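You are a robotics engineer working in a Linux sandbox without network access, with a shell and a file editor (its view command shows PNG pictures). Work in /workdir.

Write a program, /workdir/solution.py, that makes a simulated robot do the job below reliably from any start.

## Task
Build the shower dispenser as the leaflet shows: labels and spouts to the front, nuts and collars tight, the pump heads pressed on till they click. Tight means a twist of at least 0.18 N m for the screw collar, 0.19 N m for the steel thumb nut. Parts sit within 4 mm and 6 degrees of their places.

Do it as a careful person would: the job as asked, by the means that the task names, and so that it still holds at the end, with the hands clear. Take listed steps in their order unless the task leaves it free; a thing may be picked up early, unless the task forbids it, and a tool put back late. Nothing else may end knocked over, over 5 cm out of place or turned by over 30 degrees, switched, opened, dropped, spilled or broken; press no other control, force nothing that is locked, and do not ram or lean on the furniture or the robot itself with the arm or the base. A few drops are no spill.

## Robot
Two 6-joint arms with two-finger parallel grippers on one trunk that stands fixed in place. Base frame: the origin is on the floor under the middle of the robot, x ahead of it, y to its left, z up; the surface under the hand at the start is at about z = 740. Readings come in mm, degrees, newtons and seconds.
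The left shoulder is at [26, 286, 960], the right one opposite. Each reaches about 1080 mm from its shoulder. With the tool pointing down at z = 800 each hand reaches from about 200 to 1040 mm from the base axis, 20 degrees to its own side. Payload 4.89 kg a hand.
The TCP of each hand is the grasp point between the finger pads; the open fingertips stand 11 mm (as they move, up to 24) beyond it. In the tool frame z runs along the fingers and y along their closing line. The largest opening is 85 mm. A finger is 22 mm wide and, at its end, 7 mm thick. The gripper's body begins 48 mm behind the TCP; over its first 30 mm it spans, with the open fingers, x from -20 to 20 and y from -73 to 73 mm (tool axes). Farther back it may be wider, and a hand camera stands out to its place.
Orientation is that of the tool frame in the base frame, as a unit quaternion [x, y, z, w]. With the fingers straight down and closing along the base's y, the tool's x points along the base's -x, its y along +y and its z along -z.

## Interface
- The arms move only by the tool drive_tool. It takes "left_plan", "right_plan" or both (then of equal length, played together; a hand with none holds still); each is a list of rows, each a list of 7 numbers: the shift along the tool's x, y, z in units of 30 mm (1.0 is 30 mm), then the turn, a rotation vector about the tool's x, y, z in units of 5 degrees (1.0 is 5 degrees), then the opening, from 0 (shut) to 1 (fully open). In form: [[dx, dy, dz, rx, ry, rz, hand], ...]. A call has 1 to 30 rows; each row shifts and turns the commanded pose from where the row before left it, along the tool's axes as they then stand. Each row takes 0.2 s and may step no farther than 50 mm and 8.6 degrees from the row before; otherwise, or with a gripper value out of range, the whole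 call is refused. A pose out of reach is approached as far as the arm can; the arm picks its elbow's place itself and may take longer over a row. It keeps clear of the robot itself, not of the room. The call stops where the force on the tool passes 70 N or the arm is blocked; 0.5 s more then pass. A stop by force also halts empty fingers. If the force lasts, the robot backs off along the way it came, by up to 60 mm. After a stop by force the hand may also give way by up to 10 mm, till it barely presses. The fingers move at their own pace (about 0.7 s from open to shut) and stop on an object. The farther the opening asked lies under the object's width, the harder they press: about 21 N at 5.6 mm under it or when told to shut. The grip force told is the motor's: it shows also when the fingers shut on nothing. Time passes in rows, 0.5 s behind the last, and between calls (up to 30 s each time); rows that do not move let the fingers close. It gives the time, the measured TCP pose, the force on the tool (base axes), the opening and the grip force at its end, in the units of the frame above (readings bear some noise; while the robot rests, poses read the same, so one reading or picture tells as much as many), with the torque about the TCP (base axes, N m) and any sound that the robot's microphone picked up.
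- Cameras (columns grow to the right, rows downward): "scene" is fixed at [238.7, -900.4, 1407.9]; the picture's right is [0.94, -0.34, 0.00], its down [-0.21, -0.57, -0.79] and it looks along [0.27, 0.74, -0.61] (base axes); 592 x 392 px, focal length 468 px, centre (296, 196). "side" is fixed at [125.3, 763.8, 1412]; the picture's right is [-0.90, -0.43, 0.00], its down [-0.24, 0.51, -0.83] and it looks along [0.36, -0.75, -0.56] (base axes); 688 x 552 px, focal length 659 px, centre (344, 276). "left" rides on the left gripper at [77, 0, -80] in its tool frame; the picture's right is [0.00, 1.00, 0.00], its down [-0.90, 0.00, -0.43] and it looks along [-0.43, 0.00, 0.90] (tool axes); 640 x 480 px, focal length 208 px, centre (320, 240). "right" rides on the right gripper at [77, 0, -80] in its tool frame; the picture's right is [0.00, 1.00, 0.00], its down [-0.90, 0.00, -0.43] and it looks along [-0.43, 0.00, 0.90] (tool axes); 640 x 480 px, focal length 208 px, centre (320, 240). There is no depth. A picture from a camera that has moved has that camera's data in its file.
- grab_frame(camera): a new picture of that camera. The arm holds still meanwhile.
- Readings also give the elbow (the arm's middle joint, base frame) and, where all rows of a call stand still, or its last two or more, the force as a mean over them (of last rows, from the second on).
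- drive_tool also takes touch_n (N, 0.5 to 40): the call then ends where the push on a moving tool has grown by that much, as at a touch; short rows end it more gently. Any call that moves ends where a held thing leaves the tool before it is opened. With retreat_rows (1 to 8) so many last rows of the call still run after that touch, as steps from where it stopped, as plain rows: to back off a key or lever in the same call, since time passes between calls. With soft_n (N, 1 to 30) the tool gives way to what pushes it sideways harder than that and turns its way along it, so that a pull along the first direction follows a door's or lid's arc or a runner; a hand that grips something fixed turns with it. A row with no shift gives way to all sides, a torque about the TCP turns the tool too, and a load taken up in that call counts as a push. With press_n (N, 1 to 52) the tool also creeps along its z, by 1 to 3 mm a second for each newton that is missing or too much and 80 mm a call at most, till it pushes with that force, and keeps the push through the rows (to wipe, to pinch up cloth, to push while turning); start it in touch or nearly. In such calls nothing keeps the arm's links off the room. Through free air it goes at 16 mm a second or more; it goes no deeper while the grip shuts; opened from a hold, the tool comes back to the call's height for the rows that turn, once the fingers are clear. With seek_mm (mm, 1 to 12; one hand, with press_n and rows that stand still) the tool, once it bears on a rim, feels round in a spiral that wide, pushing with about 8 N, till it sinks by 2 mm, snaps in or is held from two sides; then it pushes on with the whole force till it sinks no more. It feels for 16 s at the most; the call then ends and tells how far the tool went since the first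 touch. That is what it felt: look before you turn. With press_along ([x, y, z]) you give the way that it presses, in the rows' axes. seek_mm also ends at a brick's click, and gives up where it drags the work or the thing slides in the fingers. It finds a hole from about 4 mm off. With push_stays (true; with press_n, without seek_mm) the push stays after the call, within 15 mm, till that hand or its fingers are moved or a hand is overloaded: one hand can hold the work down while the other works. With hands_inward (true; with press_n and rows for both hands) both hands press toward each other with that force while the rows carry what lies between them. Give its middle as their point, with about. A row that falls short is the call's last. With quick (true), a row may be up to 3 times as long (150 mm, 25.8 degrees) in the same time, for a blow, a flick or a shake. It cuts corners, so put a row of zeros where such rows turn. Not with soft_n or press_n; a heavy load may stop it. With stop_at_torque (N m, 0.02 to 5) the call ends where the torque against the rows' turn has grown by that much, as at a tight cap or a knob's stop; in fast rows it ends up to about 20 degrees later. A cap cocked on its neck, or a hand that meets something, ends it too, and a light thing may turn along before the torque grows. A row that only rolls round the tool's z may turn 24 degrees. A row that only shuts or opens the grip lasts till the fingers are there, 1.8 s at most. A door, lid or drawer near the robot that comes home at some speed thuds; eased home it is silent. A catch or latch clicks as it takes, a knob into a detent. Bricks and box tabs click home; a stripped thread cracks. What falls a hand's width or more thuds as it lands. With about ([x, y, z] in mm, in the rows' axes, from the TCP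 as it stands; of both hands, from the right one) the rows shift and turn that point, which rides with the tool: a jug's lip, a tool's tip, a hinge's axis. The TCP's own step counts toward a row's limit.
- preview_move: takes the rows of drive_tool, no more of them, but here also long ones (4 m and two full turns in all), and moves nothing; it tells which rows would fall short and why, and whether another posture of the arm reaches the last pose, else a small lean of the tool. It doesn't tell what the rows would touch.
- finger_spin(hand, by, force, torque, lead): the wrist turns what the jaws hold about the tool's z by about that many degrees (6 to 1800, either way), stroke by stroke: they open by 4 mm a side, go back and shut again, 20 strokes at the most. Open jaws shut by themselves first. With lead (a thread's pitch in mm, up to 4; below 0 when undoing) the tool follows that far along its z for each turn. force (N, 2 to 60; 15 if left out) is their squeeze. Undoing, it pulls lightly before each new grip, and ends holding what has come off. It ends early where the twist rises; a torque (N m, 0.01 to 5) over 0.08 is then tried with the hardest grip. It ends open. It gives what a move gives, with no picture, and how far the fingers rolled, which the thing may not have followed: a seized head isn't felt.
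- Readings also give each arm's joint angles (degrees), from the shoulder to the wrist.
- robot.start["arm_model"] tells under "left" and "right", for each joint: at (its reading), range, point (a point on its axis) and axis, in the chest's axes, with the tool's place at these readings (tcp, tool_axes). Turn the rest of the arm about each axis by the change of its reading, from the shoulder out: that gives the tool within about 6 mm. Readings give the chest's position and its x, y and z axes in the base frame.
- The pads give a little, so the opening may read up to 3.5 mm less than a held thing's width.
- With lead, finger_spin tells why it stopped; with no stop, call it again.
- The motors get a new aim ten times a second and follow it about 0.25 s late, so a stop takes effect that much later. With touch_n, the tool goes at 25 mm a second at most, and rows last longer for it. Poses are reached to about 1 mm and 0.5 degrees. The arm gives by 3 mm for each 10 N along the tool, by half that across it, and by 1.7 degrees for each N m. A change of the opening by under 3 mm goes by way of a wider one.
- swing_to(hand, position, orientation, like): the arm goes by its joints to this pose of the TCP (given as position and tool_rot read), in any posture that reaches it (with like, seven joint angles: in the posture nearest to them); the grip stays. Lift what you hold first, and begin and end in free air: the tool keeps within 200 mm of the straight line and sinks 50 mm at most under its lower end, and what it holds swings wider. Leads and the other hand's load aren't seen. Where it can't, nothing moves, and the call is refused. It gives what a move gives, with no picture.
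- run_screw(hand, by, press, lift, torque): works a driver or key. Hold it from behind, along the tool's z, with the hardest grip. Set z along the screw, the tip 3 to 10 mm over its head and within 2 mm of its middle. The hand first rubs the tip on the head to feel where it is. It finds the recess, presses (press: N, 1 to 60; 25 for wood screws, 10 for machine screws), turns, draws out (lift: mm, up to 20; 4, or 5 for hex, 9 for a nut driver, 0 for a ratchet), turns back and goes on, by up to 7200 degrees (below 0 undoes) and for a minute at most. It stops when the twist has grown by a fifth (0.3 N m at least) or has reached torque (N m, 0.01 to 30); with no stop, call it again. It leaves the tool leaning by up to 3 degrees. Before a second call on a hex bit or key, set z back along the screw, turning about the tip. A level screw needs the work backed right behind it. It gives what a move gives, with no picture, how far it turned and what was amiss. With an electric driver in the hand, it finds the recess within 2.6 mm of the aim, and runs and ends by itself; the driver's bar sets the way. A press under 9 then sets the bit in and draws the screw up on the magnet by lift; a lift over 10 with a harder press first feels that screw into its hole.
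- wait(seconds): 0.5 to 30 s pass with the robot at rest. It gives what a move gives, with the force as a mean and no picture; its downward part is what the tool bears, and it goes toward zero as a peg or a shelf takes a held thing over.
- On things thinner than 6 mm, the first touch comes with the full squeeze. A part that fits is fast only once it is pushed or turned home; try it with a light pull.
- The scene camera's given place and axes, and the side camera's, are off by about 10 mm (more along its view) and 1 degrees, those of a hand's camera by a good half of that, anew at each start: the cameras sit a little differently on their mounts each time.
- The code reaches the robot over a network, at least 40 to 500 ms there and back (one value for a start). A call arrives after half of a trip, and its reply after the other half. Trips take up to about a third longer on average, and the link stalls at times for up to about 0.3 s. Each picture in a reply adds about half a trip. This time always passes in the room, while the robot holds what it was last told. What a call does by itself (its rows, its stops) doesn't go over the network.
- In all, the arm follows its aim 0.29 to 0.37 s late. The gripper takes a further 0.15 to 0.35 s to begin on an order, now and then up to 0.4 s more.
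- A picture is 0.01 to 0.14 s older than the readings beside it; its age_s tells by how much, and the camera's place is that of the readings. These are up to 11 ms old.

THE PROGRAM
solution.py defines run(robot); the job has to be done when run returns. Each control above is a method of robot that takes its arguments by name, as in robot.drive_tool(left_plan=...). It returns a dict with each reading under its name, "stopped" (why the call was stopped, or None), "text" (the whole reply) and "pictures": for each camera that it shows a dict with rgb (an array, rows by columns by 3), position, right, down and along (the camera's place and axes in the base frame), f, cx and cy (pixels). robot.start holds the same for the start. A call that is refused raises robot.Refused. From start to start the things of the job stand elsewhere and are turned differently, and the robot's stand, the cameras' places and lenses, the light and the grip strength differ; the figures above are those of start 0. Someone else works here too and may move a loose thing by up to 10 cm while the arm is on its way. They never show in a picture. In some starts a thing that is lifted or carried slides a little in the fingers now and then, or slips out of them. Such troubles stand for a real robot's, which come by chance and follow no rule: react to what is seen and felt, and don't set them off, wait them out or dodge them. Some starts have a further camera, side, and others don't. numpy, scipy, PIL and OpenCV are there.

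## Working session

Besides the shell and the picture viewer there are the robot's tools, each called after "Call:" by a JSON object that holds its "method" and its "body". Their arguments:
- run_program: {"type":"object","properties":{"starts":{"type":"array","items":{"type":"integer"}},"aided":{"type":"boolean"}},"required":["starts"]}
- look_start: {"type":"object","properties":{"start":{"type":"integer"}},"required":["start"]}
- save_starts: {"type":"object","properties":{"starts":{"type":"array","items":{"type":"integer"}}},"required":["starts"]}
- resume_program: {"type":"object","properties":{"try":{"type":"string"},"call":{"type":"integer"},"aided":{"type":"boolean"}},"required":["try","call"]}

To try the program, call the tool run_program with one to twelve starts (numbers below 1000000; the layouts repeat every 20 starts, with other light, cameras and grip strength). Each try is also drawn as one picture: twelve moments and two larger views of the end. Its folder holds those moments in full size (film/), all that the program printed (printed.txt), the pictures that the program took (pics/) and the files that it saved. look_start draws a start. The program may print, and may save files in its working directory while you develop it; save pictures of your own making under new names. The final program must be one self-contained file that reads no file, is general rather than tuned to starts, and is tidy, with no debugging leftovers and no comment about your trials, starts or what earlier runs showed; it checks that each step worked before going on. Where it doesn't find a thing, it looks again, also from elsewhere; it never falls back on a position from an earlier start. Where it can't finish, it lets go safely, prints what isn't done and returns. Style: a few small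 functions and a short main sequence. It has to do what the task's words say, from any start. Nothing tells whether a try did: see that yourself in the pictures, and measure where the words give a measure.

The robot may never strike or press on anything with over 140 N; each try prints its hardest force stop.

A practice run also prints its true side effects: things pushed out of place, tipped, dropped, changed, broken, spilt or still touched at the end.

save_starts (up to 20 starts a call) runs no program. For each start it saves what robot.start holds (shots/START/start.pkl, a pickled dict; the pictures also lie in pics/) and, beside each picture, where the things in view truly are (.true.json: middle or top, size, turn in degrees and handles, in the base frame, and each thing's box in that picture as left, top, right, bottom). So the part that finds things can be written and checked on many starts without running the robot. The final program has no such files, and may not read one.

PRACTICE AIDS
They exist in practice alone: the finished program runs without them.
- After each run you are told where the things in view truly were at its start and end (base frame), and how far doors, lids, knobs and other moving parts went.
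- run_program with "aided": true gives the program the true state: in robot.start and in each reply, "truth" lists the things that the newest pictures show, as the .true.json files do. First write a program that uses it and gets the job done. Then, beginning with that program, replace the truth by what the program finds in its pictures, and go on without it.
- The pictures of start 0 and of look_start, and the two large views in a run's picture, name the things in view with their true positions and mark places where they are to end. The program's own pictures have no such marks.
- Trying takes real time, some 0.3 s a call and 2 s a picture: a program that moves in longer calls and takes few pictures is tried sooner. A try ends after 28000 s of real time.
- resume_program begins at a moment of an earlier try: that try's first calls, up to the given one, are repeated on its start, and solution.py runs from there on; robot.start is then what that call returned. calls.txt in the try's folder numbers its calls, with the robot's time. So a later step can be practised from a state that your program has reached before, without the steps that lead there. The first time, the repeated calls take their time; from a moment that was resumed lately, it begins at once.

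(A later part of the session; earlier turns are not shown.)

```bash
cd /workdir && ls && wc -l src/* dbg.py && cat build.sh && cat src/a_shapes.py
```

```text
H0.pkl
H1.pkl
Hx.pkl
alltruth.py
an1.py
an2.py
ba1.py
build.sh
cal0.py
crop.py
data.py
dbg.py
ef.py
geo.py
he0L.pkl
he0R.pkl
ih.py
ih2.py
ih3.py
ih4.py
ih5.py
lab.pkl
lg.sh
lib0.py
lib1.py
m1.py
m2.py
m3.py
m4.py
m4b.py
mont.py
o1.txt
o2.txt
pics
pr.sh
runs
shots
sol.py
solution.py
src
src_022
start0
tb.py
tb2.py
tb3.py
td.py
tf.py
tl.py
tp.py
tr.py
tv.py
tv2.py
tv3.py
tvx.py
v
x1.py
  179 src/a_shapes.py
  253 src/b_vision.py
  117 src/c_arm.py
  226 src/d_bench.py
  247 src/e_handling.py
  126 src/f_job.py
   73 dbg.py
 1221 total
#!/bin/bash
cd /workdir; cat src/[a-z]_*.py > sol.py; if [ "$1" = final ]; then cp sol.py solution.py; else cat sol.py dbg.py > solution.py; fi; python -m pyflakes sol.py 2>/dev/null; python -c "import sol"
"""Builds the shower dispenser: bottles, lock bar, thumb nuts, pumps, collars, pump heads.

Everything is found with the two hand cameras, by fitting the parts' known shapes to the
edges in the pictures. Units: mm, degrees, N, N m. A pose is a 4 x 4 matrix in the base frame.
"""
from collections import namedtuple
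from itertools import islice

import cv2
import numpy as np
from scipy.optimize import least_squares
from scipy.spatial.transform import Rotation

TABLE = 740.0


# ---------------------------------------------------------------- poses

def frame(x=0.0, y=0.0, z=0.0, yaw=0.0):
    return nudge([x, y, z, 0, 0, yaw])


def nudge(step):
    """The pose made of a shift and a rotation vector."""
    pose = np.eye(4)
    pose[:3, :3] = Rotation.from_rotvec(step[3:], degrees=True).as_matrix()
    pose[:3, 3] = step[:3]
    return pose


def apply(pose, points):
    return np.asarray(points, float) @ pose[:3, :3].T + pose[:3, 3]


def yaw_of(pose):
    return np.degrees(np.arctan2(-pose[0, 1], pose[1, 1]))


def tilt_of(pose):
    return np.degrees(np.arccos(min(1.0, abs(pose[2, 2]))))


def wrap(angle, period=360):
    return (angle + period / 2) % period - period / 2


def apart(a, b):
    """The level distance between two poses."""
    return np.linalg.norm(a[:2, 3] - b[:2, 3])


def raised(pose, height):
    return frame(z=height) @ pose


def upright(pose, z):
    return frame(*pose[:2, 3], z, yaw_of(pose))


inv = np.linalg.inv


# ---------------------------------------------------------------- shapes
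# An edge is a list of samples, each a point and a second one a little farther along it.
# A part's frame has its origin in the middle of its foot; its front looks along -y.

def line(a, b, pitch=6.0):
    a, b = np.array(a, float), np.array(b, float)
    length = np.linalg.norm(b - a)
    count = max(2, round(length / pitch))
    points = a + (b - a) * np.linspace(0, 1, count + 2)[1:-1, None]
    return np.stack([points, points + (b - a) / length * 0.1], 1)


def ring(radius, z, x=0.0):
    angles = np.linspace(0, 2 * np.pi, int(10 + 1.5 * radius), endpoint=False)[:, None] + [0, 0.01]
    return np.stack([x + radius * np.cos(angles), radius * np.sin(angles), z + 0 * angles], -1)


def rect(x0, x1, y0, y1, z, pitch=6.0):
    corners = [(x0, y0, z), (x1, y0, z), (x1, y1, z), (x0, y1, z)]
    return np.vstack([line(corners[i - 1], corners[i], pitch) for i in range(4)])


def uprights(xs, ys, z0, z1):
    return np.vstack([line((x, y, z0), (x, y, z1), 8) for x in xs for y in ys])


def block(x0, x1, y0, y1, z0, z1, corner=0.0):
    return [(x0 + x1) / 2, (y0 + y1) / 2, (z0 + z1) / 2, (x1 - x0) / 2, (y1 - y0) / 2, (z1 - z0) / 2, corner]


def rod(radius, z0, z1, x=0.0):
    return block(x - radius, x + radius, -radius, radius, z0, z1, radius)


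class Shape:
    """marks: level edges to search for; edges: further ones to fit; face: points of known
    colour; blocks: upright blocks and rods; flanks: rods whose outline is fitted too;
    period: the turn after which it looks the same, 0 for a round part."""

    def __init__(self, marks, blocks, face=(), edges=(), flanks=(), period=0):
        self.marks, self.edges = np.vstack(marks), np.vstack([np.empty((0, 2, 3)), *edges])
        self.blocks, self.flanks = np.reshape(blocks, (-1, 7)), np.reshape(flanks, (-1, 7))
        self.solids = np.vstack([self.blocks, self.flanks])
        self.face, self.period = np.reshape(face, (-1, 3)).astype(float), period
        self.radius = np.linalg.norm(self.marks[:, 0, :2], axis=1).max(initial=0)
        self.height = (self.solids[:, 2] + self.solids[:, 5]).max()

    def outline(self, eye):
        """All edge samples as seen from eye."""
        edges = [self.marks, self.edges]
        for x, y, z, radius, _, half, _ in self.flanks:
            toward = np.arctan2(eye[1] - y, eye[0] - x)
            spread = np.arccos(radius / max(radius, np.hypot(eye[0] - x, eye[1] - y)))
            for angle in (toward - spread, toward + spread):
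                foot = np.array([x + radius * np.cos(angle), y + radius * np.sin(angle), z])
                edges.append(line(foot - [0, 0, half], foot + [0, 0, half], max(3.0, half / 5)))
        return np.vstack(edges)

    def distance(self, points):
        """How far each point lies outside the solids."""
        solids = self.solids
        out = abs(points[..., None, :] - solids[:, :3]) - solids[:, 3:6]
        flat = out[..., :2] + solids[:, 6:]
        flat = np.linalg.norm(np.maximum(flat, 0), axis=-1) + np.minimum(flat.max(-1), 0) - solids[:, 6]
        high = out[..., 2]
        return (np.hypot(np.maximum(flat, 0), np.maximum(high, 0)) + np.minimum(np.maximum(flat, high), 0)).min(-1)


def dots(radius, z):
    return ring(radius, z)[::2, 0]


POCKETS, STUDS = (-78.0, 0.0, 78.0), (-137.0, 137.0)
SHAPES = {
    'bracket': Shape(
        marks=[*(line((x + side, -24, 26), (x + side, 24, 26), 8) for x in POCKETS for side in (-26, 26)),
               *(line((x - 24, -26, 26), (x + 24, -26, 26), 8) for x in POCKETS),
               *(line((x, -32, z), (x, 32, z), 10) for x, z in ((-158, 8), (-112, 26), (112, 26), (158, 8))),
               line((-158, 32.4, 63), (158, 32.4, 63), 10)],
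        edges=[line((-158, -32, 8), (-112, -32, 8)), line((112, -32, 8), (158, -32, 8)),
               line((-112, -32, 26), (112, -32, 26), 12), uprights((-158, 158), (32,), 8, 63)],
        face=[(x, y, 26) for x in (-108, -39, 39, 108) for y in (-20, 0, 20)],
        blocks=[block(-158, 158, -32, 36, 0, 8), block(-112, 112, -32, 32, 0, 26), block(-158, 158, 32.4, 36, 0, 63)],
        flanks=[rod(radius, z0, z1, x) for x in STUDS for radius, z0, z1 in ((5.8, 8, 93), (2.6, 93, 117.5))],
        period=360),
    'bottle': Shape(
        marks=[ring(8, 112.5), ring(12, 112.5), rect(-24, 24, -24, 24, 84)],
        edges=[rect(-24.3, 24.3, -24.3, 24.3, 0.7), uprights((-23.8, 23.8), (-23.8, 23.8), 4, 81)],
        face=[*dots(10, 112.5), *dots(19, 85)],
        blocks=[block(-25, 25, -25, 25, 0, 85, 4), rod(12, 85, 112.5)], period=90),
    'bar': Shape(
        marks=[rect(-153, 153, -20, 20, 8, 8), *(ring(14, 8, x) for x in POCKETS), *(ring(3.4, 8, x) for x in STUDS)],
        edges=[rect(-153, 153, -20, 20, 0, 8)],
        face=[(x, y, 8) for x in (-146, -115, -39, 39, 115, 146) for y in (-12, 12)],
        blocks=[block(-153, 153, -20, 20, 0, 8)], period=180),
    'rest': Shape(marks=[rect(-100, 100, -26, 26, 18)], blocks=[block(-100, 100, -26, 26, 0, 12)]),
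    'nut': Shape(marks=[ring(12.1, 14), ring(2.9, 14)], face=dots(7.5, 14), blocks=[rod(12.5, 0, 14)]),
    'collar': Shape(marks=[ring(16.2, 18), ring(6.45, 18)], face=dots(11.5, 18), blocks=[rod(16.5, 0, 18)]),
    'pump': Shape(
        marks=[ring(11.9, 94), ring(3.3, 121.4)], face=dots(9, 95),
        edges=[ring(2.4, 2.6), ring(7.5, 67.5), ring(6, 95), ring(5.9, 110.5)],
        blocks=[rod(11.8, 93.8, 94.2), rod(3.3, 118, 121.4)],
        flanks=[rod(2.4, 2.6, 62), rod(7.6, 67.5, 93), rod(5.9, 95, 110.5), rod(4.2, 111, 118)]),
    'head': Shape(
        marks=[ring(11.4, 19.3), rect(-3.7, 3.7, -35.5, -13, 17.5, 3)[:-2]],
        edges=[ring(12.1, 0.3), rect(-3.7, 3.7, -35.5, -13, 13, 3)[:-2]],
        face=[*dots(7, 19.3), *((0, -y, 17.5) for y in range(15, 35, 2))],
        blocks=[block(-3.7, 3.7, -35.5, 0, 13, 17.5), rod(11.4, 0, 19.3)], flanks=[rod(12.1, 0.3, 18)], period=360),
    'rack': Shape(
        marks=[rect(-95, 95, -21, 21, 101)], face=[(x, y, 101) for x in (-85, -30, 30, 85) for y in (-12, 12)],
        blocks=[block(-97, 97, -21, 21, 93, 101), block(-97, 97, -30, 30, 0, 8),
                block(-97, -88, -25, 25, 0, 93), block(88, 97, -25, 25, 0, 93)], period=180),
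    'leaflet': Shape(
        marks=[line((-212, 0, 0), (212, 0, 0), 10)], edges=[line((x, 0, 0), (x, 140, 200), 10) for x in (-212, 212)],
        face=[(x, 14, 20) for x in range(-200, 201, 25)],
        blocks=[block(-212, 212, 0.7 * z, 190, 0, z) for z in range(19, 267, 19)], period=360),
}
```

```bash
cd /workdir && cat src/b_*.py src/c_*.py
```

```text
# ---------------------------------------------------------------- pictures

# log(red / green) and log(blue / green) against the table's colour, and how far they stray
COLOURS = {'orange': (0.86, -1.0, 0.35), 'cream': (0.28, -0.36, 0.09), 'green': (-0.31, -0.61, 0.3),
           'grey': (0.23, -0.23, 0.13), 'paper': (0.23, -0.23, 0.13), 'wood': (0.5, -0.6, 0.18)}
TIPS = np.array([0.0, 23.1, 112.1])  # the middle between the open fingertips, in a hand camera's axes


class Thing:
    """place: its x and z on the bracket, once it sits there."""

    def __init__(self, kind, pose, colour='grey', shape=None):
        self.kind, self.pose, self.colour, self.shape = kind, pose, colour, shape or SHAPES[kind]
        self.place = None

    def distance(self, points):
        return self.shape.distance(apply(inv(self.pose), points))


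def joined(things, origin, view):
    """One thing made of these, which stand square to origin, with the marks that the view shows."""
    marks, blocks, edges, flanks = [], [], [], []
    for thing in things:
        shape, shift = thing.shape, (inv(origin) @ thing.pose)[:3, 3]
        shown = view.sees(apply(thing.pose, shape.marks[:, 0]), things)
        marks.append(shape.marks[shown] + shift)
        edges += [shape.marks[~shown] + shift, shape.edges + shift]
        blocks += [*shape.blocks + [*shift, 0, 0, 0, 0]]
        flanks += [*shape.flanks + [*shift, 0, 0, 0, 0]]
    return Thing('assembly', origin, shape=Shape(marks, blocks, edges=edges, flanks=flanks, period=360))


def fingertip(width):
    """How far the fingertips stand beyond the TCP at this opening."""
    return 0.92 * np.sqrt(57.15 ** 2 - (width / 2 - 4.93) ** 2) - 28.6


def finger(width):
    """Corners of the finger on the +y side, from its tip to its knuckle, in the tool frame."""
    y, z = width / 2, fingertip(width)
    rungs = [(11, y, y + 7.5, z), (11, y, y + 15, z - 18), (14, y, y + 32, z - 42), (20, y, 73, -55)]
    return np.array([[(side * x, across, height) for side in (-1, 1) for across in (inner, outer)]
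                     for x, inner, outer, height in rungs])


def place_of(picture):
    return np.vstack([np.column_stack([picture[key] for key in ('right', 'down', 'along', 'position')]), [0, 0, 0, 1]])


class View:
    """A hand camera's picture; mount corrects the camera's given place."""

    def __init__(self, picture, mount):
        self.given = place_of(picture)
        self.focal, self.centre = picture['f'], np.array([picture['cx'], picture['cy']]) - 0.5
        self.remount(mount)
        rgb = picture['rgb'].astype(np.float32) + 2
        blue = rgb[(rgb[..., 2] > 1.28 * rgb[..., 0]) & (rgb[..., 2] > 35)]
        rgb /= np.median(blue if len(blue) > 500 else rgb.reshape(-1, 3), axis=0)
        self.image = cv2.GaussianBlur(100 * np.sqrt(rgb), (0, 0), 0.6)
        self.chroma = 2 * np.log(self.image[..., ::2] / self.image[..., 1:2])
        self.free = np.ones(rgb.shape[:2], np.float32)
        self.free[385:] = 0
        for side in (-1, 1):
            corners = self.project(apply(picture['tool'], finger(picture['width']) * [1, side, 1]))
            for link in zip(corners, corners[1:]):
                cv2.fillConvexPoly(self.free, cv2.convexHull(np.vstack(link).round().astype(np.int32)), 0)
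        self.free = cv2.erode(self.free, np.ones((5, 5)), borderValue=0)

    def remount(self, mount):
        pose = self.given @ frame(*TIPS) @ nudge(mount) @ frame(*-TIPS)
        self.eye, self.to_camera = pose[:3, 3], inv(pose)

    def project(self, points):
        local = apply(self.to_camera, points)
        return local[..., :2] / np.maximum(local[..., 2:], 1.0) * self.focal + self.centre

    def likeness(self, colour):
        *chroma, spread = COLOURS[colour]
        return np.exp(-0.5 * ((self.chroma - np.float32(chroma)) ** 2).sum(-1) / spread ** 2)

    def sees(self, points, things):
        """Which points neither the fingers nor these things hide."""
        seen = sample(self.free, self.project(points)[None])[0] > 0.99
        rays = self.eye - points
        rays /= np.linalg.norm(rays, axis=1, keepdims=True)
        march = points[:, None] + rays[:, None] * np.r_[1.5, 3, 5, 7, 10:150:5][:, None]
        for thing in things:
            near = seen & (thing.distance(march[:, ::5].reshape(-1, 3)).reshape(len(points), -1).min(1) < 25)
            seen[near] = thing.distance(march[near]).min(1) > -0.3
        return seen

    def match(self, edges, reach):
        """For each edge sample: the strongest edge within reach pixels across it, the way
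        across, and whether there is one."""
        ends = self.project(edges)
        at, along = ends[:, 0], ends[:, 1] - ends[:, 0]
        along /= np.linalg.norm(along, axis=1, keepdims=True) + 1e-9
        across = along[:, ::-1] * [-1, 1]
        offsets = np.arange(-reach - 0.5, reach + 0.51, 0.25)
        path = at[:, None] + across[:, None] * offsets[:, None]
        profile = sum(sample(self.image, path + along[:, None] * side, cv2.BORDER_REPLICATE) for side in (-1, 0, 1)) / 3
        slope = np.linalg.norm(profile[:, 4:] - profile[:, :-4], axis=2)
        before, here, after = slope[:, :-2], slope[:, 1:-1], slope[:, 2:]
        peaks = here * (here >= before) * (here > after)
        best = np.arange(len(at)), (peaks * np.exp(-0.5 * (offsets[3:-3] / reach) ** 2)).argmax(1)
        offset = offsets[3:-3][best[1]] + 0.125 * ((before - after) / (before - 2 * here + after - 1e-6))[best]
        found = peaks[best] > 4
        return at + across * (offset * found)[:, None], across, found


def sample(image, pixels, border=cv2.BORDER_CONSTANT):
    return cv2.remap(image, pixels.astype(np.float32), None, cv2.INTER_LINEAR, borderMode=border)


def scan(thing, views, around, reach, turn, count=1):
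    """The poses, level with around and within reach and turn of it, where the thing's marks
    and colour show best in the views. Gives (score, pose), the best first."""
    shape = thing.shape
    cell = (1.0 if shape.radius < 30 else 1.3 if shape.radius < 50 else 2.0) * np.interp(np.max(reach), (8, 50), (0.6, 1.5))
    turn = min(turn, shape.period / 2)
    steps = round(turn * shape.radius / 240)
    half = np.ceil(np.broadcast_to(reach, 2) / cell).astype(int)
    pad = int(shape.radius / cell) + 2
    grid = np.stack(np.meshgrid(*(np.arange(-n - pad, n + pad + 1) * cell for n in half), indexing='ij'), -1)
    likeness = [view.likeness(thing.colour) for view in views]
    lines, tints = {}, {}
    for z in {*shape.marks[:, 0, 2].round(1), *shape.face[:, 2]}:
        plane = apply(around, np.dstack([grid, np.full(grid.shape[:2], z)]))
        line_sum, tint_sum, weights = 0j, 0.0, 1e-3
        for view, like in zip(views, likeness):
            pixels = view.project(plane)
            weight = sample(view.free, pixels) * (300 / np.linalg.norm(plane - view.eye, axis=2)) ** 4
            flat = cv2.GaussianBlur(sample(view.image, pixels, cv2.BORDER_REPLICATE), (0, 0), 0.6)
            doubled = ((np.gradient(flat, axis=0) + 1j * np.gradient(flat, axis=1)) ** 2).sum(-1)
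            line_sum = line_sum - weight * doubled / (abs(doubled) + 20)
            tint_sum, weights = tint_sum + weight * sample(like, pixels), weights + weight
        lines[z], tints[z] = (line_sum / (weights + 0.1)).astype(np.complex64), np.float32(tint_sum / weights)

    def under(layers, point):
        i, j = np.rint(point[:2] / cell).astype(int) + pad
        return layers[point[2].round(1)][i:i + 2 * half[0] + 1, j:j + 2 * half[1] + 1]

    best, best_yaw = np.zeros((2, *(2 * half + 1)), np.float32)
    for yaw in np.arange(-steps, steps + 1) * turn / max(steps, 1):
        turned = frame(yaw=yaw)
        marks = apply(turned, shape.marks)
        ways = np.exp(-2j * np.angle((marks[:, 1] - marks[:, 0]) @ [1, 1j, 0])).astype(np.complex64)
        score = sum(under(lines, point) * way for point, way in zip(marks[:, 0], ways)).real / len(ways)
        if len(shape.face):
            score *= sum(under(tints, point) for point in apply(turned, shape.face)) / len(shape.face)
        best_yaw[score > best] = yaw
        best = np.maximum(best, score)
    found = []
    for _ in range(count):
        i, j = np.unravel_index(best.argmax(), best.shape)
        found.append((float(best[i, j]), around @ frame(*((i, j) - half) * cell, 0, best_yaw[i, j])))
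        cv2.circle(best, (int(j), int(i)), int(20 / cell), 0, -1)
    return found


ON_TABLE = (10, 10, 0, 0, 0, 20)


def fit(thing, views, others=(), slack=ON_TABLE, about=None, reaches=(3, 2, 1.5, 1.2), mount=None):
    """Moves the thing till its edges lie on those in the views, and tells what share of them
    does. slack is how far it may shift and turn along the axes of about, its own if left out.
    A mount, if given, is refined in place along with it, by six more figures of slack."""
    start, about = thing.pose, thing.pose if about is None else about
    slack = np.array(slack, float)
    step, loose, given = 0 * slack, slack > 0, np.copy(mount)

    def settle(values):
        step[loose] = values
        thing.pose = about @ nudge(step[:6]) @ inv(about) @ start
        if mount is not None:
            mount[:] = given + step[6:]
            for view in views:
                view.remount(mount)

    def misfit(values):
        settle(values)
        gaps = [((view.project(apply(thing.pose, points)) - at) * across).sum(1) for view, points, at, across in pairs]
        return np.concatenate([*gaps, values / slack[loose]])

    for reach in reaches:
        pairs, total = [], 0
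        for view in views:
            edges = thing.shape.outline(apply(inv(thing.pose), view.eye))
            edges = edges[view.sees(apply(thing.pose, edges[:, 0]), [thing, *others])]
            if len(edges):
                at, across, found = view.match(apply(thing.pose, edges), reach)
                pairs.append((view, edges[found, 0], at[found], across[found]))
                total += len(edges)
        if total < 10:
            return 0.0
        gaps = misfit(least_squares(misfit, step[loose], loss='cauchy', f_scale=max(0.3, reach / 4), max_nfev=12).x)
    return (abs(gaps[:-loose.sum()]) < 0.7).sum() / total


def refit(thing, views, others=(), **options):
    """A fit, tried again from farther off where the first leaves many edges unexplained."""
    start = thing.pose
    best = fit(thing, views, others, **options), thing.pose
    if best[0] < 0.75:
        thing.pose = start
        best = max(best, (fit(thing, views, others, reaches=(6, 4, 2, 1.2), **options), thing.pose), key=lambda x: x[0])
    thing.pose = best[1]
    return best[0]


def candidates(like, others, views, reach, turn, count=1):
    """Up to count things like this one, round its pose, in places that none of the others takes."""
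    found = []
    for score, pose in scan(like, views, like.pose, reach, turn, count + 3 * (np.max(reach) > 20)):
        trial = Thing(like.kind, pose, like.colour, like.shape)
        middle = apply(pose, [0, 0, like.shape.height / 2])
        taken = np.max(reach) > 20 and any(other.distance(middle) < 2 for other in others + found)
        if score > (0.25 if np.max(reach) > 8 else 0.12) and not taken and len(found) < count:
            nearest = sorted(views, key=lambda view: np.linalg.norm(view.eye - middle))[:4]
            if refit(trial, nearest, others) > (0.5 if like.colour == 'grey' else 0.3):
                found.append(trial)
    return found


def rough_mount(pictures):
    """The camera's shift on its mount, from where its open fingertips show in all pictures."""
    bright = cv2.GaussianBlur(np.max([picture['rgb'].max(2) for picture in pictures], 0), (0, 0), 0.7)
    dark = np.uint8(bright < 0.5 * np.median(bright[200:330, 280:360]))
    _, labels = cv2.connectedComponents(cv2.morphologyEx(dark, cv2.MORPH_OPEN, np.ones((3, 3))))
    hand = np.isin(labels, labels[-1]) & (labels > 0)
    tips = []
    for first in (170, 320):
        rows, columns = np.nonzero(hand[230:, first:first + 150])
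        tips.append((first + columns[rows <= rows.min() + 2].mean(), 229.5 + rows.min()))
    seen = (np.array(tips) + 0.5 - [pictures[0]['cx'], pictures[0]['cy']]) / pictures[0]['f']
    return np.r_[TIPS - np.r_[seen.mean(0), 1] * 91 / (seen[1, 0] - seen[0, 0]), 0, 0, 0]


def print_on(bottle, side, view, others):
    """How strongly the label's lines of print show on this side; None if the view can't tell."""
    across, height = np.meshgrid(np.arange(-13.0, 14), np.arange(76.0, 22, -1))
    points = apply(bottle.pose @ frame(yaw=side), np.dstack([across, 0 * across - 25, height]))
    pixels = view.project(points)
    area = cv2.contourArea(np.float32(pixels[[0, 0, -1, -1], [0, -1, -1, 0]]))
    if area < 350 or not view.sees(points[::7, ::13].reshape(-1, 3), [bottle, *others]).all():
        return None
    profile = sample(view.image, pixels).mean((1, 2))
    bands = sum(weight * np.exp(-0.5 * ((height[:, 0] - z) / 2.5) ** 2) for z, weight in ((69, 0.7), (49, 1), (32, 0.4)))
    terms = np.column_stack([bands, np.vander(np.linspace(-1, 1, len(bands)), 5)])
    return abs(np.linalg.lstsq(terms, profile, rcond=None)[0][0]) / profile.mean()


# ---------------------------------------------------------------- arms

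DOWN = np.diag([-1.0, 1, -1, 1])  # the tool pointing down; at yaw 0 its camera is on the robot's side
CAMERA = np.array([[0, -0.9028, -0.4301, 77], [1, 0, 0, 0], [0, -0.4301, 0.9028, -80], [0, 0, 0, 1]])
REACH = 915.0  # of the TCP with the tool down, from an arm's hub


class Trouble(Exception):
    """A step has not worked."""


def hand_points(width):
    """Points all over the lower side of the hand, in the tool frame."""
    rungs = finger(width)
    links = [np.linspace(low, high, 6) for low, high in zip(rungs, rungs[1:])]
    fingers = np.concatenate([np.linspace(link[:, :2], link[:, 2:], 5).reshape(-1, 3) for link in links])
    camera = [(x, y, -74) for x in (65, 82, 100) for y in (-14, 0, 14)]
    return np.vstack([fingers, fingers * [1, -1, 1], camera, dots(55, -80), dots(15, -48)])


class Arm:
    def __init__(self, robot, name):
        self.robot, self.name, self.side = robot, name, 1 if name == 'left' else -1
        self.hub = np.array([60.0, 420 * self.side, 718])
        self.mount, self.camera_offsets = np.zeros(6), []
        self.held, self.grip, self.opening, self.clicked = None, None, 85.0, False
        self.read(robot.start)

    def read(self, reply):
        self.pose = frame(*reply[self.name + '_position'])
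        self.pose[:3, :3] = Rotation.from_quat(reply[self.name + '_tool_rot']).as_matrix()
        self.width = reply[self.name + '_gripper_width']
        self.clicked = self.clicked or 'snap' in reply['text']
        if self.held:
            self.held.pose = self.pose @ self.grip
        return reply

    def heading(self, pose):
        return np.degrees(np.arctan2(pose[1, 3] - 286 * self.side, pose[0, 3] - 26))

    def twist(self, pose):
        """How far the wrist is rolled from its middle in this pose."""
        return wrap(yaw_of(pose) - self.heading(pose))

    def spare(self, pose):
        return REACH - np.linalg.norm(pose[:3, 3] - self.hub)

    def reaches(self, pose):
        return self.spare(pose) > 0 and abs(self.twist(pose)) < 160

    def path(self, start, goal, step=45.0):
        """Poses in a straight line to goal, with the wrist rolling within its range."""
        ends = []
        for pose in (start, goal):
            yaw = self.heading(pose) + self.twist(pose)
            lean = Rotation.from_matrix((frame(yaw=-yaw) @ pose @ DOWN)[:3, :3]).as_rotvec(degrees=True)
            ends.append(np.r_[pose[:3, 3], yaw, lean])
        change = ends[1] - ends[0]
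        count = int(max(np.linalg.norm(change[:3]) / step, (abs(change[3]) + np.linalg.norm(change[4:])) / 8)) + 1
        return [frame(*way[:4]) @ nudge([0, 0, 0, *way[4:]]) @ DOWN for way in np.linspace(*ends, count + 1)]

    def drive(self, steps, **options):
        """Runs these steps, each a pose as seen from the one before."""
        rows = [[*step[:3, 3] / 30, *Rotation.from_matrix(step[:3, :3]).as_rotvec(degrees=True) / 5, self.opening / 85]
                for step in steps]
        for first in range(0, len(rows), 30):
            plan = {self.name + '_plan': np.array(rows[first:first + 30]).tolist()}
            reply = self.read(self.robot.drive_tool(**plan, **options))
            if self.held and abs(self.width - HANDLING[self.held.kind].width) > 5:
                raise Trouble(f'the {self.held.kind} has left the fingers')
            if reply['stopped']:
                break
        return reply

    def move(self, goal, step=45.0, **options):
        poses = self.path(self.pose, goal, step)
        reply = self.drive([inv(a) @ b for a, b in zip(poses, poses[1:])], **options)
        if not options and np.linalg.norm((self.pose - goal)[:3, 3]) > 12:
            raise Trouble(f'the {self.name} arm fell short: {reply["stopped"]}')
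        return reply

    def settle(self, goal, within=0.4):
        """Moves to goal, then takes out what error is left."""
        self.move(goal)
        for _ in range(6):
            if apart(self.pose, goal) < within and abs(wrap(yaw_of(self.pose) - yaw_of(goal))) < 0.3:
                break
            self.move(0.3 * self.pose + 0.7 * goal)

    def lower(self, goal, force):
        """Goes down to goal in stages, each aimed anew; tells whether a push of that force has stopped it."""
        depth = self.pose[2, 3] - goal[2, 3]
        for height in np.linspace(depth, 0, int(np.clip(depth / 7, 1, 5)) + 1)[1:]:
            if self.move(raised(goal, height), step=4, touch_n=force)['stopped']:
                return True
        return False

    def set_opening(self, opening):
        self.opening = min(opening, 85)
        self.drive([np.eye(4)])

    def picture(self):
        """A picture, with the camera's place brought in line with the TCP's readings."""
        picture = dict(self.robot.grab_frame(camera=self.name)['pictures'][self.name])
        tool = place_of(picture) @ inv(CAMERA)
        self.camera_offsets.append((tool - self.pose)[:3, 3])
        offset = np.median(self.camera_offsets, axis=0)
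        picture['position'] = picture['position'] - offset
        self.pose = frame(*-offset) @ tool
        if self.held:
            self.held.pose = self.pose @ self.grip
        return picture | {'tool': self.pose, 'width': self.width}

    def look(self):
        return View(self.picture(), self.mount)
```

```bash
cd /workdir && cat src/d_*.py
```

```text
# ---------------------------------------------------------------- the bench: what lies where

# kind, colour, how many, height of the foot; those that are surest to find come first
STOCK = [('leaflet', 'paper', 1, TABLE), ('rack', 'wood', 1, TABLE), ('bracket', 'grey', 1, TABLE),
         ('bottle', 'orange', 1, TABLE), ('bottle', 'cream', 1, TABLE), ('bottle', 'green', 1, TABLE),
         ('pump', 'grey', 3, TABLE + 8), ('collar', 'grey', 3, TABLE), ('nut', 'grey', 2, TABLE),
         ('head', 'grey', 3, TABLE)]
SIDES = (0, 90, 180, 270)
MIDDLE, EXTENT = frame(675, 0, 0, -90), (650, 375)  # the part of the table that the arms reach


class Bench:
    def __init__(self, robot):
        self.robot = robot
        self.arms = [Arm(robot, 'right'), Arm(robot, 'left')]
        self.things, self.bracket = [], None

    def all(self, kind):
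        return [thing for thing in self.things if thing.kind == kind]

    def but(self, *things):
        return [thing for thing in self.things if thing not in things]

    def mounted(self):
        return [thing for thing in self.things if thing.place]

    def seat(self, place):
        return self.bracket.pose @ frame(place[0], 0, place[1])

    def clearance(self, points, *ignored):
        """The least distance from these points to the things on the bench."""
        middle = points.mean(0)
        span = np.linalg.norm(points - middle, axis=1).max()
        return min([50, *(thing.distance(points).min() for thing in self.but(*ignored)
                          if thing.distance(middle) < span + 50)])

    def room(self, arm, poses, opening=None):
        """The least clearance of the hand, with what it holds, in these poses."""
        points = hand_points(opening or max(arm.width, arm.opening))
        if arm.held:
            points = np.vstack([points, apply(arm.grip, arm.held.shape.outline([1e3, 0, 0])[:, 0])])
        return min(self.clearance(apply(pose, points), arm.held) for pose in poses)

    def go(self, arm, goal):
        """Takes the hand to goal: directly if that is near and free, else over all things."""
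        other = self.arms[arm is self.arms[0]]
        if np.linalg.norm(other.pose[:3, 3] - self.berth(other)[:3, 3]) > 30:
            self.travel(other, self.berth(other))
        if apart(arm.pose, goal) < 120 and self.room(arm, arm.path(arm.pose, goal, 10)[1:]) > 12:
            return arm.move(goal)
        return self.travel(arm, goal)

    def travel(self, arm, goal):
        hang = arm.pose[2, 3] - arm.held.pose[2, 3] if arm.held else 24
        top = max(thing.pose[2, 3] + thing.shape.height for thing in [Thing('bottle', frame(z=TABLE + 20)), *self.things]
                  if thing is not arm.held and thing.kind != 'leaflet')
        for height in np.arange(top + 20 + hang, 1200, 25):
            route = [*self.climb(arm, arm.pose, height), *self.climb(arm, goal, height)[::-1]]
            if self.room(arm, arm.path(route[1], route[2], 25)) > 15:
                break
        for pose in [*route, goal]:
            if np.linalg.norm(pose[:3, 3] - arm.pose[:3, 3]) > 4 or pose is goal:
                arm.move(pose)

    @staticmethod
    def climb(arm, pose, height):
        """Up from pose as far as the arm reaches, then on to that height nearer to its hub."""
        out, height = pose[:2, 3] - arm.hub[:2], max(height, pose[2, 3])
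        ceiling = arm.hub[2] + np.sqrt(max(0, REACH ** 2 - out @ out))
        excess = max(0, 1 - np.sqrt(REACH ** 2 - (height - arm.hub[2]) ** 2) / np.linalg.norm(out))
        return raised(pose, np.clip(ceiling, pose[2, 3], height) - pose[2, 3]), frame(*-excess * out, height - pose[2, 3]) @ pose

    @staticmethod
    def berth(arm):
        return frame(400, 540 * arm.side, 1080) @ DOWN

    def overview(self, arm, yaw=0, shift=0):
        """Pictures of this arm's half of the table."""
        pictures = []
        for x, y in ((500, 420), (720, 400), (740, 90), (500, 110)):
            self.go(arm, frame(x - shift / 2, (y + shift) * arm.side, 1060, yaw * arm.side) @ DOWN)
            pictures.append(arm.picture())
        return pictures

    def calibrate(self, arm, pictures):
        """Finds how the camera sits on the hand, from views of the lock bar from all sides; gives the bar."""
        views = [View(picture, rough_mount(pictures)) for picture in pictures]
        pose = scan(Thing('bar', None), views, raised(MIDDLE, TABLE + 12), EXTENT, 45)[0][1]
        for x, y, z, yaw in ((0, 0, 940, 0), (0, 40, 940, -90), (0, -40, 940, 90), (20, 0, 1040, -150 * arm.side)):
            arm.move(frame(pose[0, 3] + x, pose[1, 3] + y, z, yaw + arm.heading(pose) * (z > 1000)) @ DOWN)
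            pictures = [*pictures, arm.picture()]
        results = []
        for lean in (0, 0.7, -0.7):
            mount = rough_mount(pictures) + [0, 0, 0, lean, 0, 0]
            views = [View(picture, mount) for picture in pictures]
            bar = Thing('bar', scan(Thing('bar', None), views[:4], pose, 20, 4)[0][1])
            fit(bar, views, slack=ON_TABLE + (0, 0, 0, 1, 1, 1), mount=mount, reaches=(8, 6, 4, 3))
            results.append((fit(bar, views, slack=ON_TABLE + (1,) * 6, mount=mount), mount, bar))
        share, arm.mount, bar = max(results, key=lambda result: result[0])
        return bar if share > 0.65 else None

    def survey(self):
        """Calibrates both cameras and finds everything on the table."""
        views = []
        for arm in self.arms:
            for yaw, shift in ((0, 0), (30, 40), (-30, -40)):
                pictures = self.overview(arm, yaw, shift)
                bar = self.calibrate(arm, pictures)
                if bar:
                    break
            else:
                raise Trouble('the lock bar is not to be found')
            views += [View(picture, arm.mount) for picture in pictures]
        self.things = [bar, Thing('rest', upright(bar.pose, TABLE))]
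        self.take_stock(views)

    def overviews(self):
        """Pictures of the whole table, each time from other places."""
        for yaw, shift in ((50, 40), (-50, -50), (90, -20)):
            yield [View(picture, arm.mount) for arm in self.arms for picture in self.overview(arm, yaw, shift)]

    def take_stock(self, views):
        """Adds the things that are still missing."""
        for kind, colour, count, foot in STOCK:
            missing = count - sum(thing.colour == colour for thing in self.all(kind))
            if missing:
                like = Thing(kind, raised(MIDDLE, foot), colour)
                self.things += candidates(like, self.things, views, EXTENT, 45 if kind == 'leaflet' else 180, missing)

    def pick(self, kind, colour='grey'):
        """The loose thing of this kind that has the most room round it; looks for one if none is known."""
        overviews = self.overviews()
        while not (loose := [thing for thing in self.all(kind) if thing.colour == colour and not thing.place]):
            views = next(overviews, None)
            if not views:
                raise Trouble(f'no {kind} is to be found')
            self.take_stock(views)
        return max(loose, key=lambda thing: self.clearance(apply(thing.pose, dots(25, 20)), thing))

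    def spot(self, thing, views, reach=12, turn=10):
        """Finds the thing in these views, near where it was."""
        found = candidates(thing, self.but(thing), views, reach, turn)
        if found:
            thing.pose = found[0].pose
        return bool(found)

    def spot_assembly(self, view, reach=8, turn=3):
        """Finds the bracket with all that is on it."""
        whole = joined(self.mounted(), self.bracket.pose, view)
        found = len(whole.shape.marks) > 40 and candidates(whole, self.but(*self.mounted()), [view], reach, turn)
        if found:
            self.shift_assembly(found[0].pose)
        return bool(found)

    def shift_assembly(self, pose):
        self.bracket.pose = pose
        for thing in self.mounted():
            thing.pose = self.seat(thing.place)

    def true_seat(self, place, view):
        """The seat, allowing for the play of the bottle under it."""
        stack = [thing for thing in self.mounted() if thing.place[0] == place[0] and thing.kind not in ('bracket', 'bar')]
        seat = self.seat(place)
        if stack:
            whole = joined(stack, seat, view)
            share = fit(whole, [view], self.but(*stack), slack=(2, 2, 0, 0, 0, 0), reaches=(2, 1.5, 1.2))
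            if share > 0.5 and apart(whole.pose, seat) < 2.5:
                return whole.pose
        return seat

    def vantage(self, arm, pose, height, back=0, yaws=range(0, 360, 15)):
        """A free hand pose, at this height or over it and drawn back by so much, from which to look down on pose."""
        for z in np.arange(height, 1100, 20):
            hands = [frame(*pose[:2, 3], z, yaw) @ frame(back) @ DOWN for yaw in yaws]
            for hand in sorted(hands, key=lambda hand: abs(arm.twist(hand)) - 3 * min(0, arm.spare(hand))):
                hand = self.climb(arm, hand, z)[1]
                if abs(arm.twist(hand)) < 160 and self.room(arm, [hand]) > 15:
                    return hand
        return self.climb(arm, frame(*pose[:2, 3], 1130, arm.heading(pose)) @ DOWN, 1130)[1]

    def nearest_arm(self, pose):
        return max(self.arms, key=lambda arm: arm.spare(pose))

    def find(self, thing):
        """Looks for a thing that is no longer where it was: from above that place, then all over the table."""
        arm, views = self.nearest_arm(thing.pose), []
        for height, back in ((980, 0), (1040, -110), (1040, 80)):
            self.go(arm, self.vantage(arm, thing.pose, height, back))
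            views.append(arm.look())
            if self.spot(thing, views, 140, 180):
                return
        for views in self.overviews():
            thing.pose = raised(MIDDLE, thing.pose[2, 3])
            if self.spot(thing, views, EXTENT, 180):
                return
        raise Trouble(f'a {thing.kind} is not to be found')

    def watch(self, view, part):
        """Keeps track of the loose things round the part."""
        for thing in self.but(part):
            if thing.kind in HANDLING and not thing.place and apart(thing.pose, part.pose) < 200:
                if view.sees(apply(thing.pose, thing.shape.face), self.but(thing)).all():
                    self.spot(thing, [view]) or self.spot(thing, [view], 120, 180)

    def face_label(self, arm, bottle):
        """Turns the bottle's frame so that its front is the side with the label; tells whether it could."""
        stands, seen = {}, {}
        for side in SIDES:
            hands = (bottle.pose @ frame(yaw=side + skew) @ frame(0, -out, height, 90) @ DOWN
                     for out, height in ((25, 155), (10, 190), (0, 155)) for skew in (0, 25, -25))
            stands[side] = next((hand for hand in hands if arm.reaches(hand) and self.room(arm, [hand]) > 10), None)
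        stands = {side: hand for side, hand in stands.items() if hand is not None}
        while stands and max(seen.values(), default=0) < 0.045:
            side = min(stands, key=lambda side: abs(arm.twist(stands[side]) - arm.twist(arm.pose)))
            self.go(arm, stands.pop(side))
            view = arm.look()
            if not self.spot(bottle, [view]):
                raise Trouble('the bottle has moved')
            if (strength := print_on(bottle, side, view, self.but(bottle))) is not None:
                seen[side] = strength
        labelled = [max(seen, key=seen.get)] if max(seen.values(), default=0) > 0.025 else [*{*SIDES} - {*seen}]
        if len(labelled) == 1:
            bottle.pose = bottle.pose @ frame(yaw=labelled[0])
        return len(labelled) == 1
```

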